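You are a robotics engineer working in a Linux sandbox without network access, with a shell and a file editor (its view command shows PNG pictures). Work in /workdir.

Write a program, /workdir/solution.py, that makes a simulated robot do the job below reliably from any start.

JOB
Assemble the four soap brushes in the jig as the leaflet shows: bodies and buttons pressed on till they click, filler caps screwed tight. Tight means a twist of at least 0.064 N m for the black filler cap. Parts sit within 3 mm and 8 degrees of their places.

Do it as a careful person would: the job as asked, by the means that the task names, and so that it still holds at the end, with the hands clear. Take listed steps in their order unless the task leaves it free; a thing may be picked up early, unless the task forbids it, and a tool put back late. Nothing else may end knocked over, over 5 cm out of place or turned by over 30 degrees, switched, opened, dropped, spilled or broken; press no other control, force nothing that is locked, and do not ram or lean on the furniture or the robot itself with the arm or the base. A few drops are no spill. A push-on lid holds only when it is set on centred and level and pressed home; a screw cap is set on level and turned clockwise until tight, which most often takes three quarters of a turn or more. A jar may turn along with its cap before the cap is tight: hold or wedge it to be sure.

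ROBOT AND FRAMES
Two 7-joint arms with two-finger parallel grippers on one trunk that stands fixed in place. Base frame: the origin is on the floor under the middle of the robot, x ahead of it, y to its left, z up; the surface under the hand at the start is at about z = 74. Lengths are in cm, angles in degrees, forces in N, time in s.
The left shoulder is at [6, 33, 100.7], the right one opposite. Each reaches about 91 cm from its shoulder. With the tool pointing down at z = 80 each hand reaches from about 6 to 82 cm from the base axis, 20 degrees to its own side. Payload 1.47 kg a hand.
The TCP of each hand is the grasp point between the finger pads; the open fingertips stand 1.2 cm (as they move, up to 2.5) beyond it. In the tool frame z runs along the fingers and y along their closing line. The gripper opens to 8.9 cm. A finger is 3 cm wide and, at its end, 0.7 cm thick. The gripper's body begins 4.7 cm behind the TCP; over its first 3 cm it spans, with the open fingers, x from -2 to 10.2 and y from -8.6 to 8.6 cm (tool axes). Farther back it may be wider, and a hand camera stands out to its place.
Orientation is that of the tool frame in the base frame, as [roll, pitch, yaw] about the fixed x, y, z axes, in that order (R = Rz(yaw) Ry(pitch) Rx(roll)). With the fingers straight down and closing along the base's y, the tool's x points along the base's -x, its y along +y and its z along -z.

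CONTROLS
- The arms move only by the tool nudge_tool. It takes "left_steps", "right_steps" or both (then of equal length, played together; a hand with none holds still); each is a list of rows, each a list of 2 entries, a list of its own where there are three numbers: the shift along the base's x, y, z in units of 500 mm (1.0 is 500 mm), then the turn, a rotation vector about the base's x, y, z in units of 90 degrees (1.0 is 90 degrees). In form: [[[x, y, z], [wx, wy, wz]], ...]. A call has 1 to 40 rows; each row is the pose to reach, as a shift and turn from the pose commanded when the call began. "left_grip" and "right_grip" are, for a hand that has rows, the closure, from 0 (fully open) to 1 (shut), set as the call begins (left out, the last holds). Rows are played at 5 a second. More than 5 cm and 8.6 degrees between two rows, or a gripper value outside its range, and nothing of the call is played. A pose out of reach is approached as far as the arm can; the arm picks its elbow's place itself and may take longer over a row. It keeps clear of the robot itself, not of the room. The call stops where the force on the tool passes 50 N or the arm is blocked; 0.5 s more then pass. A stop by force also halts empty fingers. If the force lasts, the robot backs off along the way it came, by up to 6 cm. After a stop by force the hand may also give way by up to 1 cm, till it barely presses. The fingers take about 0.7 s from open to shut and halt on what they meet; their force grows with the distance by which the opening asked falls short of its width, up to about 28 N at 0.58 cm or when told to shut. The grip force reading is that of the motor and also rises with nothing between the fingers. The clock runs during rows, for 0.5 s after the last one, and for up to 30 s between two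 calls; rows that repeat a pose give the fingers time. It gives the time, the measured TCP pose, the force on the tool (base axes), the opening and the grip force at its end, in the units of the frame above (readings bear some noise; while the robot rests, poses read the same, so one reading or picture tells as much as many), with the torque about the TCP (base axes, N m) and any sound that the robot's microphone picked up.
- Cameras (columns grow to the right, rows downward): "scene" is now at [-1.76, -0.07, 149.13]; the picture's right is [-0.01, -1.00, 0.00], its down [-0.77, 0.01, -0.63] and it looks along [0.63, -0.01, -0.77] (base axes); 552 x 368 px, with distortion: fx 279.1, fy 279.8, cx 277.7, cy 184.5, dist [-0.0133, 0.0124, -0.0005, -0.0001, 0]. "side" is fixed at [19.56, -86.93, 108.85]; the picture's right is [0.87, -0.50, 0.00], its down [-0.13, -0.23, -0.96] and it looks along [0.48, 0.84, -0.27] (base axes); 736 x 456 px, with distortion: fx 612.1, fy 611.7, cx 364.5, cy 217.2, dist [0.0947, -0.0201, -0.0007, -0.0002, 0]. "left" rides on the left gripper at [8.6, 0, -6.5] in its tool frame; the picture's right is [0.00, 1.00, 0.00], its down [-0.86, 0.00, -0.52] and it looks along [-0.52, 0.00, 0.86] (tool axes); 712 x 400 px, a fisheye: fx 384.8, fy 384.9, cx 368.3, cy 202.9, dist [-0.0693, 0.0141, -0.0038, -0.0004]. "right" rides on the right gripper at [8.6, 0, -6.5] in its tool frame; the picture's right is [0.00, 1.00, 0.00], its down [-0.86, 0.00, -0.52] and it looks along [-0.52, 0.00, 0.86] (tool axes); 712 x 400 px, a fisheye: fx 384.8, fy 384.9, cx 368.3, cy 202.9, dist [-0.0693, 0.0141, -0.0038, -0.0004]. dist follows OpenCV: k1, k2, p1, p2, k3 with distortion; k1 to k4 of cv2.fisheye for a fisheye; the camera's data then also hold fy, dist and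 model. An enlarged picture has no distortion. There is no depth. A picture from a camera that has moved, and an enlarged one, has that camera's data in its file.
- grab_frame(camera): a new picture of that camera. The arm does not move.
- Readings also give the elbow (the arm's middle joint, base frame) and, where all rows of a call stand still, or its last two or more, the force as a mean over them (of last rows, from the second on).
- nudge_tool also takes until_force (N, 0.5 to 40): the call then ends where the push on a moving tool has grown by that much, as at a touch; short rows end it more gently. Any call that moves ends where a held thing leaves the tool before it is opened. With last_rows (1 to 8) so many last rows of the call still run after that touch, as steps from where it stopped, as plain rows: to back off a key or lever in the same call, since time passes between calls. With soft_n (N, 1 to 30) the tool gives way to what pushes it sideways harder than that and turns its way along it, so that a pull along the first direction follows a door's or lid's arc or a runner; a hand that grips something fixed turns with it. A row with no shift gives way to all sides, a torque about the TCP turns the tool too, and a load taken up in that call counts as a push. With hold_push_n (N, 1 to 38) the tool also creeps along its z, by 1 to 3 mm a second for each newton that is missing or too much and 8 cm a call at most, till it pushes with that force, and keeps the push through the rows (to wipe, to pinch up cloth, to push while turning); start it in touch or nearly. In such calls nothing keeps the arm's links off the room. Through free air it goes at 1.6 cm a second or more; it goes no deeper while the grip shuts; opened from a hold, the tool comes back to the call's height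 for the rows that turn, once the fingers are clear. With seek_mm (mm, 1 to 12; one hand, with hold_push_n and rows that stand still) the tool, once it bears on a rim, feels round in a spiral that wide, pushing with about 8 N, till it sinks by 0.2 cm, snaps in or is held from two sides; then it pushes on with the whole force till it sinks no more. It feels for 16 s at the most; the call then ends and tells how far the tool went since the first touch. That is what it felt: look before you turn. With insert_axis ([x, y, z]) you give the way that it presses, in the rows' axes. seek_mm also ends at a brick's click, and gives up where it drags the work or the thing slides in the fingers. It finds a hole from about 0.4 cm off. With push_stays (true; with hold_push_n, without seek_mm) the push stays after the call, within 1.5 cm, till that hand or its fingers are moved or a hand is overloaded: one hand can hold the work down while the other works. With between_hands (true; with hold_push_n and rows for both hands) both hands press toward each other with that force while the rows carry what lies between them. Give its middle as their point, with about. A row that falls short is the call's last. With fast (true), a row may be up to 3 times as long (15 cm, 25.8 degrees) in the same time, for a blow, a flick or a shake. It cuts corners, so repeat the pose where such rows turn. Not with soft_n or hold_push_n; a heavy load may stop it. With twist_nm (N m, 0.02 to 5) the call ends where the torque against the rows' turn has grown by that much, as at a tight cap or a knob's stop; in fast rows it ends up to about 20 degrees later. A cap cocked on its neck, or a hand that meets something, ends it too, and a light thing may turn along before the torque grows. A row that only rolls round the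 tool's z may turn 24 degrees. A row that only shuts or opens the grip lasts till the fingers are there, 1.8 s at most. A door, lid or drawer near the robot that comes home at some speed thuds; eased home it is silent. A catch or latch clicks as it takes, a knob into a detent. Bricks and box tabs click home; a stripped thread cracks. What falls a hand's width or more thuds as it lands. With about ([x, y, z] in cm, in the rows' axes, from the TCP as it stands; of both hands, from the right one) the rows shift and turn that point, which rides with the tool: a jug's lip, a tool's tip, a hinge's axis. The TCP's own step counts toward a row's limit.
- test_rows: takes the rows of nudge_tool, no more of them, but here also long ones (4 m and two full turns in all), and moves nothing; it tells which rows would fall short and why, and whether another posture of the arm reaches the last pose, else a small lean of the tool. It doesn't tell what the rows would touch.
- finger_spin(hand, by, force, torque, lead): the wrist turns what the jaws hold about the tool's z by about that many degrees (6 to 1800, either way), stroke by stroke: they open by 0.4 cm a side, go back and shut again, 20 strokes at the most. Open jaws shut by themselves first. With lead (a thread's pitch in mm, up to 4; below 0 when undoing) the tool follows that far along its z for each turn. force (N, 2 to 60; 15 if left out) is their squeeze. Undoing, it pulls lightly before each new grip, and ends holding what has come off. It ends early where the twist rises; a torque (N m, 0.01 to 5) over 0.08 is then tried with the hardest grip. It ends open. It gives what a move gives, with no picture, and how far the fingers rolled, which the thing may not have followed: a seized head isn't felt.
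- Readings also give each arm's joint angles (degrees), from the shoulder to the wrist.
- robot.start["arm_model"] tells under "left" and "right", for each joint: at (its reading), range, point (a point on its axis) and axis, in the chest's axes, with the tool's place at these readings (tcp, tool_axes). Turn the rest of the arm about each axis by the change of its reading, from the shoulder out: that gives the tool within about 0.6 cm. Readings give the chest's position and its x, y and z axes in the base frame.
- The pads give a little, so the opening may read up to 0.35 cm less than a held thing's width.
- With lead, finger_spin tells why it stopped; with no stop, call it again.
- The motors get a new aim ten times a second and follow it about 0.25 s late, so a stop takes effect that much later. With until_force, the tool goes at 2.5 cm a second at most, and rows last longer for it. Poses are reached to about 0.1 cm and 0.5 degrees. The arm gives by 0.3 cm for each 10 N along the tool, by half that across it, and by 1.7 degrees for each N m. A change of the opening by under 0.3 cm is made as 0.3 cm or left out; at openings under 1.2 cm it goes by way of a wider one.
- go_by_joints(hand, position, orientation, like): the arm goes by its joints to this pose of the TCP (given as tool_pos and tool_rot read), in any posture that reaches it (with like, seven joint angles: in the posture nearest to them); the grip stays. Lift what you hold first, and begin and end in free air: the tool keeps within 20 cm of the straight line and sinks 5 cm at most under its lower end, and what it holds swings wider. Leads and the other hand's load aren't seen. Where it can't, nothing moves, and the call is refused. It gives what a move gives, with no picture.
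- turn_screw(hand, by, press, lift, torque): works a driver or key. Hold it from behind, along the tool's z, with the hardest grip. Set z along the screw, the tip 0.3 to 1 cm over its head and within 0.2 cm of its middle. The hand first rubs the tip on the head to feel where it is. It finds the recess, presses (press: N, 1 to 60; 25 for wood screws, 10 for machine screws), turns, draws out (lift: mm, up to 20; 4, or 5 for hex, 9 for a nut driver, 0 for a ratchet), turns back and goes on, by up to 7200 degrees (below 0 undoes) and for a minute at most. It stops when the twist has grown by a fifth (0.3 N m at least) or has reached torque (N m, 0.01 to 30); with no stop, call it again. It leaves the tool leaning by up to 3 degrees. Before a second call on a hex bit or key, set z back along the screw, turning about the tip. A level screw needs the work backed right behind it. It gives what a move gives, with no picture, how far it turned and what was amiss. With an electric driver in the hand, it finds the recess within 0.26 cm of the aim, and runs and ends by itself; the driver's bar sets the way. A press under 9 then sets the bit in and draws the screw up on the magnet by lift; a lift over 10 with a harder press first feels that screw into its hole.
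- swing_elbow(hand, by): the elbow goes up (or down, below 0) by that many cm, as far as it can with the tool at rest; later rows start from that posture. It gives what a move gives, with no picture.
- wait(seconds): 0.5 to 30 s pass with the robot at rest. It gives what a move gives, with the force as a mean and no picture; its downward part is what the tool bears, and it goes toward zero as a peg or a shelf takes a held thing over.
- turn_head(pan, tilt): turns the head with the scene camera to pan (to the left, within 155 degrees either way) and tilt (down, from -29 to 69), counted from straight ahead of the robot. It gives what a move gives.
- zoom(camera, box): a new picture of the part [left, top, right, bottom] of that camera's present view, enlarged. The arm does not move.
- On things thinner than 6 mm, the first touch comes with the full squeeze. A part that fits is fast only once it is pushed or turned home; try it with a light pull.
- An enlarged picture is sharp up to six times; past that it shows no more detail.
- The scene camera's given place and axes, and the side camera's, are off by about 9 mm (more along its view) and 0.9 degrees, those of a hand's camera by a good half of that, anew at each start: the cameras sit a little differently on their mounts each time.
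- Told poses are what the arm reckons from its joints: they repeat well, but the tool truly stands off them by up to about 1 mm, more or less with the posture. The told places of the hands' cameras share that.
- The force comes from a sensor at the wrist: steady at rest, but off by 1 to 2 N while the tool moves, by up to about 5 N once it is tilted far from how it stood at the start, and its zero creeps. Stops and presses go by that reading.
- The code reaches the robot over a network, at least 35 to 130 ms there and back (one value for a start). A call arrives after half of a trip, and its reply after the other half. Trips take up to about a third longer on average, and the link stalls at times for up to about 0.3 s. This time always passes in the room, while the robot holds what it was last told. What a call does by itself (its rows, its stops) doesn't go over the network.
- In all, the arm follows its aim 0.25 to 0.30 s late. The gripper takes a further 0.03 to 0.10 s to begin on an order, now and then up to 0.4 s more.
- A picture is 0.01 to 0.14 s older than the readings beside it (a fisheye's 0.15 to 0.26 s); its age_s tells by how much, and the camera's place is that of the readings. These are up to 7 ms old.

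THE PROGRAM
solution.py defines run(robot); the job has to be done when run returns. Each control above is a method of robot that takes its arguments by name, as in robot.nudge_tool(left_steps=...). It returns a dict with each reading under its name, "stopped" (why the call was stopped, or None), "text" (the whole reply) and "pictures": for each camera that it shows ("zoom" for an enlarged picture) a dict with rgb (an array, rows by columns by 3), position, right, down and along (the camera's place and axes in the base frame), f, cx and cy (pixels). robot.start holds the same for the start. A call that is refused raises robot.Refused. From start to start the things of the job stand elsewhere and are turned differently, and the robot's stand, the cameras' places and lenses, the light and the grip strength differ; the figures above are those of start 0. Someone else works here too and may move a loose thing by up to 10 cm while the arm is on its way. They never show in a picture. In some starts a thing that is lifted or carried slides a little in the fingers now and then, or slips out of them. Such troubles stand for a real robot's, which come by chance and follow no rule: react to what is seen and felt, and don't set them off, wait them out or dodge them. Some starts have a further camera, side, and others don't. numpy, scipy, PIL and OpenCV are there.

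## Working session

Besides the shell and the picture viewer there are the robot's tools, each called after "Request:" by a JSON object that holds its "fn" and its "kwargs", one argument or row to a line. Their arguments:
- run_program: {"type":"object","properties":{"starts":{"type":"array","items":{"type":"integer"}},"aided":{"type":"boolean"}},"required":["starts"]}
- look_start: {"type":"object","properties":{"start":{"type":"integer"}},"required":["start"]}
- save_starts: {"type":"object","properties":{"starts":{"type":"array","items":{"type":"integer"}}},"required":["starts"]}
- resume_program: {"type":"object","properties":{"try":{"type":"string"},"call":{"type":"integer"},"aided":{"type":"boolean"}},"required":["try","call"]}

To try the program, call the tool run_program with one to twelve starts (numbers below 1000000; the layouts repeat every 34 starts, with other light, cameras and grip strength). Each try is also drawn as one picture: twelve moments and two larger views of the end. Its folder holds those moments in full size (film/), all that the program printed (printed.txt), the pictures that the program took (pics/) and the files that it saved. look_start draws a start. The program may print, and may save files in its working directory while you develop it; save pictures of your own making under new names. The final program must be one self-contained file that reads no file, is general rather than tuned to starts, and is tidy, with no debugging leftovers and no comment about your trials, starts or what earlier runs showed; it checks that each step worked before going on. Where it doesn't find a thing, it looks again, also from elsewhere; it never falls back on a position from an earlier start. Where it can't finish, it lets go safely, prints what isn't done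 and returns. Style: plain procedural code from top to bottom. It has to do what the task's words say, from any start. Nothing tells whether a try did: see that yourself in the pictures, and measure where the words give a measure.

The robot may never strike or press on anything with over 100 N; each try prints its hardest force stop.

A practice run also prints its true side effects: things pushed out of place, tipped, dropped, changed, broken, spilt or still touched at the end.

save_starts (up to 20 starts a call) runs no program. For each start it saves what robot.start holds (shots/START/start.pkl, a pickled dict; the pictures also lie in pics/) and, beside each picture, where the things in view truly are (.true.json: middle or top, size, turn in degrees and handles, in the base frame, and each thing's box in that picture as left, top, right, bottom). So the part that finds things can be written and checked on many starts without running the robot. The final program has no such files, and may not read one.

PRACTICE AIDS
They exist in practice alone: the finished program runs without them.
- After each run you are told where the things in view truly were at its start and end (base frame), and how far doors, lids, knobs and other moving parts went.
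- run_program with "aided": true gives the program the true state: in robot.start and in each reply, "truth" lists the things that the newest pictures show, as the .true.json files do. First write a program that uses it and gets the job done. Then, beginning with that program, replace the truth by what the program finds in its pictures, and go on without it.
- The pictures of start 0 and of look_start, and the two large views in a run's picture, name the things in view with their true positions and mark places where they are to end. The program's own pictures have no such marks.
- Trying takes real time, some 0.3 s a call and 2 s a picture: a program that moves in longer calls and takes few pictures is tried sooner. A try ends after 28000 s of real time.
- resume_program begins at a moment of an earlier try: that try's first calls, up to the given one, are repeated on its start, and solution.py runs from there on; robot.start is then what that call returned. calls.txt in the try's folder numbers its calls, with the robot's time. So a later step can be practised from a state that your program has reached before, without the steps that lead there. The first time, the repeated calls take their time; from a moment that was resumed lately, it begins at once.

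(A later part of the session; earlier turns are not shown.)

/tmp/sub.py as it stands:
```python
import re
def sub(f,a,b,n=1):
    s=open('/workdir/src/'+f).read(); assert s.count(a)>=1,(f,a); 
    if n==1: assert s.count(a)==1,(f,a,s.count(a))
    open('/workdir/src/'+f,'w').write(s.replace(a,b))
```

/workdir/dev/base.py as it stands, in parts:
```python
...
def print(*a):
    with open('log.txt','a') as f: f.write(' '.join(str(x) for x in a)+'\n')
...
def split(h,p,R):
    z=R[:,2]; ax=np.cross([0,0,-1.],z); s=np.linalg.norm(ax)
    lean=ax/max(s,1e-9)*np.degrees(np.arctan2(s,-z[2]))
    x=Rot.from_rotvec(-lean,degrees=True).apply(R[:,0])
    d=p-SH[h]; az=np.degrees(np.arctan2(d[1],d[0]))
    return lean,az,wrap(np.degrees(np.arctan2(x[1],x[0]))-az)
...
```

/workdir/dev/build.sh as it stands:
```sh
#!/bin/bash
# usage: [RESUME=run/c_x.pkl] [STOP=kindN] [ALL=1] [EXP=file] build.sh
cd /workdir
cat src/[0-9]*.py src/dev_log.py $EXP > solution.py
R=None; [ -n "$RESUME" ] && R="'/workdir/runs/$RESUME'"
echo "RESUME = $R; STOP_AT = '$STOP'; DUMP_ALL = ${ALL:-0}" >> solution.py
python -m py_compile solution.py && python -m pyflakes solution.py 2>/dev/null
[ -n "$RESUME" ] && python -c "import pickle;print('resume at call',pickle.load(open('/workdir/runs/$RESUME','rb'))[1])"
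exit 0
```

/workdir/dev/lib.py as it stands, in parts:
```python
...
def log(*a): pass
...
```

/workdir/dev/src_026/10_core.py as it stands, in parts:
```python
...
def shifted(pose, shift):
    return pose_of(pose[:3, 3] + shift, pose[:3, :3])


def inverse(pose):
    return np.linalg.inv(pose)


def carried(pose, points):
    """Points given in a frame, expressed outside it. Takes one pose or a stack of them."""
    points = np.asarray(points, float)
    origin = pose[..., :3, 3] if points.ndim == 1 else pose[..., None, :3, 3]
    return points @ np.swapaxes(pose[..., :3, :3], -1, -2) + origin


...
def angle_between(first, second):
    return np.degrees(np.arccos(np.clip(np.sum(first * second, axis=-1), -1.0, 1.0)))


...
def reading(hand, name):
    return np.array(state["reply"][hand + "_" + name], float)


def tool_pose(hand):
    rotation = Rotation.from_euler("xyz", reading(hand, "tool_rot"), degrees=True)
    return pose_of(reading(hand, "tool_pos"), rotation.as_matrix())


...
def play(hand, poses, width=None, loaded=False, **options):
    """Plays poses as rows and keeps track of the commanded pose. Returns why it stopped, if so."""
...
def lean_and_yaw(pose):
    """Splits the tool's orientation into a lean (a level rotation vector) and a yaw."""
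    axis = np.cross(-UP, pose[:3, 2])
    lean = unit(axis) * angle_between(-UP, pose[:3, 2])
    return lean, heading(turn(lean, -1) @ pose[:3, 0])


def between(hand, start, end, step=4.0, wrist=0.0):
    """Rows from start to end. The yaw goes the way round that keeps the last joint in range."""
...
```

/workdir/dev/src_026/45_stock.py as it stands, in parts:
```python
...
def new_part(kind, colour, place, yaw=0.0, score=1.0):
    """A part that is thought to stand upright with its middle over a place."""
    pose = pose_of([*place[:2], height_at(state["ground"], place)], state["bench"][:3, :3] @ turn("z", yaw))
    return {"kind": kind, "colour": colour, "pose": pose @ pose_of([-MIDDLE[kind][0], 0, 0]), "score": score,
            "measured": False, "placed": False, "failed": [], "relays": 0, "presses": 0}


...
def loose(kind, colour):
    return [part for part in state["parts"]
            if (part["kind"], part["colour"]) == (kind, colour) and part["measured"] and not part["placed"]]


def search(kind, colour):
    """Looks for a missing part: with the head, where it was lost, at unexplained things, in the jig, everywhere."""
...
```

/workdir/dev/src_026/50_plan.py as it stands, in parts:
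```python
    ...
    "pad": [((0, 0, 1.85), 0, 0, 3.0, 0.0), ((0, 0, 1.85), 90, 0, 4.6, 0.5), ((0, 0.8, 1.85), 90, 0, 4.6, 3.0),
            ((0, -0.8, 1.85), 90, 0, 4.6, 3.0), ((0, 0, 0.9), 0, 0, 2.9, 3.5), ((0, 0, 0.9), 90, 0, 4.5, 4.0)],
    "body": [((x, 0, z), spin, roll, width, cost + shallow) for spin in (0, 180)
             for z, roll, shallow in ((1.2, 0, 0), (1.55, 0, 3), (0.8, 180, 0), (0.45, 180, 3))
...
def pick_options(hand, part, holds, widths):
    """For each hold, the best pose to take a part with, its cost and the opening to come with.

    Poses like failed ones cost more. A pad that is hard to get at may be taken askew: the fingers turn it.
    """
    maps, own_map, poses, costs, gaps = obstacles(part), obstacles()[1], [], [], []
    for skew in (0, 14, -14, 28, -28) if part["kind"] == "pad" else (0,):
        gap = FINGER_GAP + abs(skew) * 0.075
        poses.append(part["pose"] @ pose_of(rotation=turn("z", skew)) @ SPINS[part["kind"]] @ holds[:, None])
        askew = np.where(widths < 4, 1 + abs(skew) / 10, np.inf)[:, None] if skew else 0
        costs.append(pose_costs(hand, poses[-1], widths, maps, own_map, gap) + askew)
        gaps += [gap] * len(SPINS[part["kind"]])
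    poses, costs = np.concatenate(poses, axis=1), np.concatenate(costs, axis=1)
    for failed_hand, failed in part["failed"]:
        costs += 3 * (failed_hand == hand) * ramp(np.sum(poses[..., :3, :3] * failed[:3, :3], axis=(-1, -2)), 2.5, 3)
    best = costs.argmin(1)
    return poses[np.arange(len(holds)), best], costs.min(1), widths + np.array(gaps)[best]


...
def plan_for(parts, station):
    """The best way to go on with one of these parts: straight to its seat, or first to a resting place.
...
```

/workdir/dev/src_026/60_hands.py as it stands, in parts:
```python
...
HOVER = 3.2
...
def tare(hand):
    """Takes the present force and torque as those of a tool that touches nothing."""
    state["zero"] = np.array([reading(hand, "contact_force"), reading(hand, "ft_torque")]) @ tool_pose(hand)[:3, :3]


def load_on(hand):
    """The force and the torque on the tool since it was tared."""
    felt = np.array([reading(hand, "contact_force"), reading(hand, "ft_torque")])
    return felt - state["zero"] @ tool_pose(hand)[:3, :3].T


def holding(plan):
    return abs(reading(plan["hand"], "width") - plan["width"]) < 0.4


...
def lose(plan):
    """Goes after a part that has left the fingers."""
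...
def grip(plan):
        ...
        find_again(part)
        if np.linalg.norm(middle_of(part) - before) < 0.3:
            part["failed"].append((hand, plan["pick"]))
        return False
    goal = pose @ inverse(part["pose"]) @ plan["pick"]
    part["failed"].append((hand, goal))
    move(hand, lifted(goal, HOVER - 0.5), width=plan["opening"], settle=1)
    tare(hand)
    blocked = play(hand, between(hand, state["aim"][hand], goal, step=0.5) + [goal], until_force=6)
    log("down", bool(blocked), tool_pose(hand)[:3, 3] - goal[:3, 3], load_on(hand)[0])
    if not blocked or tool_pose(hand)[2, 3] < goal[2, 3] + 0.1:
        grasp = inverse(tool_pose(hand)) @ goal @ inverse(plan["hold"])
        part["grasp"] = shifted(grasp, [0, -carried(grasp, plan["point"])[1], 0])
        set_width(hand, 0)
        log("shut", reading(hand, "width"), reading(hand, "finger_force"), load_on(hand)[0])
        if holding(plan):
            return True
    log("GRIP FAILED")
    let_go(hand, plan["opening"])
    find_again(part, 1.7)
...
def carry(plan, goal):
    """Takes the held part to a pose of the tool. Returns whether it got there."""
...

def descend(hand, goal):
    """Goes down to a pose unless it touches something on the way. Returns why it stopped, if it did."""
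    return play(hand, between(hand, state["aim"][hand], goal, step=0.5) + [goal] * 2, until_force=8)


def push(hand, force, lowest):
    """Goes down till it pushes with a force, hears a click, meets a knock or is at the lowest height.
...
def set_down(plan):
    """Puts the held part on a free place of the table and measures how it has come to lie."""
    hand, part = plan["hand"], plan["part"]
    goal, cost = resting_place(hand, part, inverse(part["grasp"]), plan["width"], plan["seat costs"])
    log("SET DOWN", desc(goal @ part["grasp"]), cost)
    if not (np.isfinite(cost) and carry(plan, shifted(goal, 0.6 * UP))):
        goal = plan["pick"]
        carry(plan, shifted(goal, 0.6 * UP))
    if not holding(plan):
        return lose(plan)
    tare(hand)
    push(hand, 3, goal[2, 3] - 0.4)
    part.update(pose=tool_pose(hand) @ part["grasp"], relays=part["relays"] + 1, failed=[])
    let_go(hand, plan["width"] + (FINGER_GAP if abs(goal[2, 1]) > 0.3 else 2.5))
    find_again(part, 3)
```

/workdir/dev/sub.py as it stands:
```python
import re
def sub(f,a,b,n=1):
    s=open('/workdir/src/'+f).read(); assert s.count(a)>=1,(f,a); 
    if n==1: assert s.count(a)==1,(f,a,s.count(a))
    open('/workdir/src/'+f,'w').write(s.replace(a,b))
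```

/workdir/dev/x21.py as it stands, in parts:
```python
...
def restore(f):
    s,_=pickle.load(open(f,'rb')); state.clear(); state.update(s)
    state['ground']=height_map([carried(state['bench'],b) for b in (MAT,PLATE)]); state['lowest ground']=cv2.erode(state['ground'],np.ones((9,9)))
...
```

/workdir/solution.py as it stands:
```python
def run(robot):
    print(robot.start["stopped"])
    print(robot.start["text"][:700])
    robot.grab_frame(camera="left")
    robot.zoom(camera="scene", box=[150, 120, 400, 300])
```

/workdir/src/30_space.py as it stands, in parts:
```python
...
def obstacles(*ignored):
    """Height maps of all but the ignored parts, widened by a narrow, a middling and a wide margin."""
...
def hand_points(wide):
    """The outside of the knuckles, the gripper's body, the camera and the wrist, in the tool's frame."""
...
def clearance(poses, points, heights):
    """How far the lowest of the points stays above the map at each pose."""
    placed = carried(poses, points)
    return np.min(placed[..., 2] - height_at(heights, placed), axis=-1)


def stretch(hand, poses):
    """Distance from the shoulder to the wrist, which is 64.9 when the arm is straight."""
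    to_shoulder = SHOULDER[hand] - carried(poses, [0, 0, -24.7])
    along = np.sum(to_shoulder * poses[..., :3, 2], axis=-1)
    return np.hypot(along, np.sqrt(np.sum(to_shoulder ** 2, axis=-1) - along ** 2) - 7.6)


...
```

```bash
cd /workdir; python - <<'P'
exec(open('/workdir/dev/sub.py').read())
sub('50_plan.py',"""            ((0, -0.8, 1.85), 90, 0, 4.6, 3.0), ((0, 0, 0.9), 0, 0, 2.9, 3.5), ((0, 0, 0.9), 90, 0, 4.5, 4.0)],
""","""            ((0, -0.8, 1.85), 90, 0, 4.6, 3.0), ((0, 0, 0.9), 0, 0, 2.9, 3.5), ((0, 0, 0.9), 90, 0, 4.5, 4.0),
            ((-1.1, 0, 1.85), 0, 0, 3.0, 2.0)],
""")
P
cat > dev/x22.py <<'P'
import sys; sys.path.insert(0,'/workdir/dev')
exec(open('/workdir/dev/x21.py').read().split("if __name__")[0])
for s in (27,61,95):
  for dx in (0,0.4,0.8,1.5):
    restore('/workdir/runs/027_start%d/c_pad1.pkl'%s)
    parts=loose('pad','blue'); parts[0]['failed']=[]; parts[0]['pose']=shifted(parts[0]['pose'],[dx,0,0])
    for p in state['parts']: p.setdefault('touches',[])
    t=time.time(); pl=plan_for(parts,1)
    if pl is None: print(s,dx,None); continue
    print(s,dx,pl['hand'],'%.1f'%pl['cost'],pl['direct'],pl['pick'][:3,3],'yaw %.0f lean %.0f'%(lean_and_yaw(pl['pick'])[1],angle_between(pl['pick'][:3,2],-UP)),pl['point'],pl['opening'],carried(inverse(pl['hold']),pl['point']),'stretch %.1f'%stretch(pl['hand'],pl['pick']),'room %.2f'%clearance(pl['pick'],hand_points(pl['opening']),obstacles()[1]),'t %.1f'%(time.time()-t))
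P
python dev/x22.py; grep 'PLAN pad 1' runs/027_start61/log.txt | tail -2 | cut -c1-170; awk '/PLAN pad 1 left cost 32.11/{p=1} p{print} /RESULT pad 1 True/{exit}' runs/027_start27/log.txt | grep -vE 'mount|push|dump|stage' | cut -c1-170 | head -12
```

```text
27 0 right 11.0 False [84.65  0.95 77.3 ] yaw 12 lean 45 [-1.1   0.    1.85] 3.9 [-0.    0.    2.09] stretch 64.1 room 0.38 t 1.3
27 0.4 right 11.8 False [84.84  0.91 77.24] yaw 12 lean 50 [-1.1   0.    1.85] 3.9 [-0.    0.    2.21] stretch 63.6 room 0.48 t 0.8
27 0.8 left 14.1 False [85.4   1.58 77.3 ] yaw -2 lean 45 [-1.1   0.    1.85] 4.95 [-0.    0.    2.09] stretch 64.2 room 0.38 t 0.7
27 1.5 None
61 0 right 11.3 False [84.75  1.14 77.31] yaw 12 lean 45 [-1.1   0.    1.85] 3.9 [-0.    0.    2.09] stretch 64.2 room 0.38 t 0.8
61 0.4 left 13.4 False [84.97  1.77 77.18] yaw -2 lean 50 [-1.1   0.    1.85] 4.95 [0.   0.   2.09] stretch 63.1 room 0.46 t 0.7
61 0.8 left 14.1 False [85.5   1.77 77.31] yaw -2 lean 45 [-1.1   0.    1.85] 4.95 [-0.    0.    2.09] stretch 64.2 room 0.38 t 0.7
61 1.5 None
95 0 right 11.1 False [84.66  1.03 77.32] yaw 12 lean 45 [-1.1   0.    1.85] 3.9 [-0.    0.    2.09] stretch 64.1 room 0.38 t 0.7
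95 0.4 right 12.2 False [84.56  0.93 76.98] yaw 12 lean 45 [-1.1   0.    1.85] 3.9 [0.6  0.   2.21] stretch 64.0 room 0.39 t 0.7
95 0.8 left 14.1 False [85.41  1.66 77.32] yaw -2 lean 45 [-1.1   0.    1.85] 4.95 [-0.    0.    2.09] stretch 64.2 room 0.38 t 0.7
95 1.5 None
 898.6 #506 PLAN pad 1 left cost 43.90 False [87.35  1.49 75.84] tool 45.00 point [0.   0.   1.85] in tool [0.6  0.   2.21]
 956.6 #537 PLAN pad 1 left cost 0.47 True [53.4  -3.92 75.84] tool 0.00 point [0.   0.   1.85] in tool [0.   0.   1.91]
 753.5 #417 PLAN pad 1 left cost 32.11 True [87.17  1.47 75.82] tool 45.00 point [0.   0.   1.85] in tool [-1.2   0.    2.36]
 759.3 #419       swing right [ 33.94 -47.88 103.04] [-30.7 -39.8  -0.8 143.1   5.2  68.1 -33.1]
 762.0 #420       swing left [60.03 24.86 93.94] [  8.8  15.8  -0.3 101.5   0.1  62.7   8.5]
 766.4 #422 hover pad left [87.2   1.42 73.97] tilt 0.0 dir 116 yaw 11.7 moved [ 0.04 -0.06 -0.  ] share 0.93 | err [-0.1  -0.08 -0.03] true tilt 0 yaw -168.0
 769.7 #424 down False [ 0.02 -0.06 -0.01] [ 0.3  0.1 -0.1]
 770.9 #425 shut 3.08 28.1 [0.7  0.2  2.81]
 775.7 #428 in hand, wider 0.18 [63.03  7.55 78.88] tilt 14.8 dir 176 yaw -3.5 0.56
 775.7 #428 in hand [63.03  7.55 78.88] tilt 14.8 dir 176 yaw -3.5 moved [ 1.06 -0.19 -0.24] share 0.56 | err [ 0.   -0.03 -0.06] true tilt 1 yaw 170.0
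 779.1 #430   above | pad [66.0, 7.8, 78.8] tilt 15 yaw 174.0
 787.2 #438 peck pad (0, 0) height 0.34 gave way [-0.02  0.05] 4.50
 789.7 #441 in hand, wider 0.48 [61.72  7.51 79.11] tilt 10.8 dir 4 yaw -5.4 0.80
 789.7 #441 in hand [61.72  7.51 79.11] tilt 10.8 dir 4 yaw -5.4 moved [-0.27 -0.08  0.01] share 0.80 | err [-0.14 -0.07 -0.11] true tilt 11 yaw 175.0
```

```bash
cd /workdir; python - <<'P'
exec(open('/workdir/dev/sub.py').read())
sub('45_stock.py','''"measured": False, "placed": False, "failed": [], "relays": 0, "presses": 0}''','''"measured": False, "placed": False, "failed": [], "touches": [], "relays": 0, "presses": 0}''')
sub('50_plan.py','''    Poses like failed ones cost more. A pad that is hard to get at may be taken askew: the fingers turn it.
''','''    Poses like failed ones cost more, and so do those that lie below one where the hand has touched something.
    A pad that is hard to get at may be taken askew: the fingers turn it.
''')
sub('50_plan.py','''    best = costs.argmin(1)
    return poses[np.arange(len(holds)), best], costs.min(1), widths + np.array(gaps)[best]
''','''    for touch in part["touches"]:
        below = np.linalg.norm(poses[..., :3, 3] - touch[:3, 3] + UP, axis=-1) < 1.2
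        costs += 10 * below * (np.sum(poses[..., :3, :3] * touch[:3, :3], axis=(-1, -2)) > 2.98)
    best = costs.argmin(1)
    return poses[np.arange(len(holds)), best], costs.min(1), widths + np.array(gaps)[best]
''')
sub('60_hands.py','''    return abs(reading(plan["hand"], "width") - plan["width"]) < 0.4
''','''    return abs(reading(plan["hand"], "width") - plan["width"]) < 0.4 and reading(plan["hand"], "finger_force") > 3
''')
sub('60_hands.py','''    blocked = play(hand, between(hand, state["aim"][hand], goal, step=0.5) + [goal], until_force=6)
    log("down", bool(blocked), tool_pose(hand)[:3, 3] - goal[:3, 3], load_on(hand)[0])
    if not blocked or tool_pose(hand)[2, 3] < goal[2, 3] + 0.1:
''','''    blocked = descend(hand, goal, 6)
    log("down", bool(blocked), tool_pose(hand)[:3, 3] - goal[:3, 3], load_on(hand)[0])
    if blocked and tool_pose(hand)[2, 3] > goal[2, 3] + 0.1:
        part["touches"].append(tool_pose(hand))
    else:
''')
sub('60_hands.py','''def descend(hand, goal):
    """Goes down to a pose unless it touches something on the way. Returns why it stopped, if it did."""
    return play(hand, between(hand, state["aim"][hand], goal, step=0.5) + [goal] * 2, until_force=8)
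''','''def descend(hand, goal, force=8):
    """Goes slowly down to a pose unless it touches something on the way. Returns why it stopped, if it did."""
    return play(hand, between(hand, state["aim"][hand], goal, step=0.25) + [goal] * 2, until_force=force)
''')
sub('60_hands.py','''carry(plan, shifted(goal, 0.6 * UP))):
        goal = plan["pick"]
        carry(plan, shifted(goal, 0.6 * UP))
    if not holding(plan):
        return lose(plan)
    tare(hand)
    push(''','''carry(plan, shifted(goal, HOVER * UP))):
        goal = plan["pick"]
        carry(plan, shifted(goal, HOVER * UP))
    if not holding(plan):
        return lose(plan)
    tare(hand)
    descend(hand, shifted(goal, 0.6 * UP))
    push(''')
P
diff -r dev/src_026 src | grep -c '^[<>]'
cat > dev/x23.py <<'P'
import sys,re; sys.path.insert(0,'/workdir/dev')
exec(open('/workdir/dev/x21.py').read().split("if __name__")[0])
from multiprocessing import Pool
def job(a):
    d,kind,st,oldcost,oldtilt,olddirect=a
    restore(f'{d}/c_{kind}{st}.pkl')
    for p in state['parts']: p.setdefault('touches',[]); p['failed']=[]
    parts=loose(kind,ROUND.get(kind,state['colours'][st]))
    if not parts: return None
    pl=plan_for(parts,st)
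    if pl is None: return f'{d} {kind}{st} NONE (old {oldcost} {oldtilt})'
    lean=angle_between(pl['pick'][:3,2],-UP)
    if abs(pl['cost']-oldcost)>0.3: return f"{d[14:]} {kind}{st} old {oldcost} lean {oldtilt} {olddirect} new {pl['cost']:.2f} lean {lean:.0f} {pl['direct']} {pl['point']} at {pl['pick'][:3,3]}"
jobs=[];lay=set()
for d in sorted(glob.glob('/workdir/runs/02[23457]_*')):
    if not os.path.exists(d+'/log.txt'): continue
    lay.add(int(d.split('start')[1])%34); cp=None
    for l in open(d+'/log.txt'):
        m=re.search(r'CHECKPOINT ([a-z]+)(\d)',l)
        if m: cp=m.groups()
        m=re.search(r'PLAN (\w+) (\d) \w+ cost ([\d.]+) (\w+) .* tool ([\d.]+)',l)
        if m and cp:
            if float(m[5])>=25: jobs.append((d,cp[0],int(cp[1]),float(m[3]),float(m[5]),m[4]))
            cp=None
print(len(jobs),'jobs; layouts missing',sorted(set(range(34))-lay))
with Pool(8) as p:
    for r in p.imap(job,jobs):
        if r: print(r)
P
OMP_NUM_THREADS=1 timeout 560 python dev/x23.py | cut -c1-170
```

```text
33
122 jobs; layouts missing [25, 26, 29, 30, 31, 32]
/workdir/runs/022_start37 cap1 NONE (old 5.49 40.58)
/workdir/runs/022_start37 cap2 NONE (old 10.34 33.21)
/workdir/runs/022_start37 cap3 NONE (old 10.68 33.77)
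027_start27 pad1 old 8.87 lean 55.0 True new 10.98 lean 45 False [-1.1   0.    1.85] at [84.65  0.95 77.3 ]
027_start27 pad1 old 32.11 lean 45.0 True new 10.98 lean 45 False [-1.1   0.    1.85] at [84.65  0.95 77.3 ]
027_start61 pad1 old 9.22 lean 55.0 True new 11.27 lean 45 False [-1.1   0.    1.85] at [84.75  1.14 77.31]
027_start61 pad1 old 33.17 lean 55.0 True new 11.27 lean 45 False [-1.1   0.    1.85] at [84.75  1.14 77.31]
027_start95 pad1 old 8.95 lean 55.0 True new 11.06 lean 45 False [-1.1   0.    1.85] at [84.66  1.03 77.32]
```

```bash
cd /workdir; grep -A6 'CHECKPOINT cap1' runs/022_start37/log.txt | grep -v mount | cut -c1-150; dev/final.sh /tmp/clean.py; dev/build.sh
```

```text
3036.5 #1722 CHECKPOINT cap1 call 1722 real 5826 pics 315
3036.5 #1722 PLAN cap 1 left cost 5.49 True [58.7  -3.48 75.04] tool 40.58 point [0.  0.  0.7] in tool [-0.6   0.    2.23]
3047.3 #1724       swing right [ 33.99 -47.87 102.97] [-31.2 -39.6  -0.3 143.    5.6  68.2 -33. ]
3049.3 #1725       swing left [60.07 24.7  93.97] [  8.1  15.9   0.6 101.3  -0.2  62.8   8.9]
3052.8 #1727 hover cap left [58.99 -3.5  74.41] tilt 25.6 dir -178 yaw -178.4 moved [-0.01 -0.03  0.  ] share 0.84 | err [-0.01 -0.01 -0.06] true tilt
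3056.2 #1729 down False [0.04 0.03 0.03] [ 0.1 -0.1 -0.2]
--
4203.4 #2280 CHECKPOINT cap1 call 2280 real 7346 pics 512
4203.4 #2280 NO PLAN cap 1 1
4212.9 #2282       swing left [ 33.96  47.85 103.01] [-31.2 -39.9  -0.2 143.2   5.4  68.  -33. ]
4212.9 #2283       dump d254_survey
4212.9 #2284       dump d255_survey
4212.9 #2284 survey [('pad', 2), ('body', 1), ('plunger', 0), ('button', 2), ('cap', 6)]
4216.3 #2285       swing left [60.03 24.87 94.  ] [  8.1  15.9   0.5 101.2  -0.1  63.    8.6]
unused top: []
1966 lines; long: []
```

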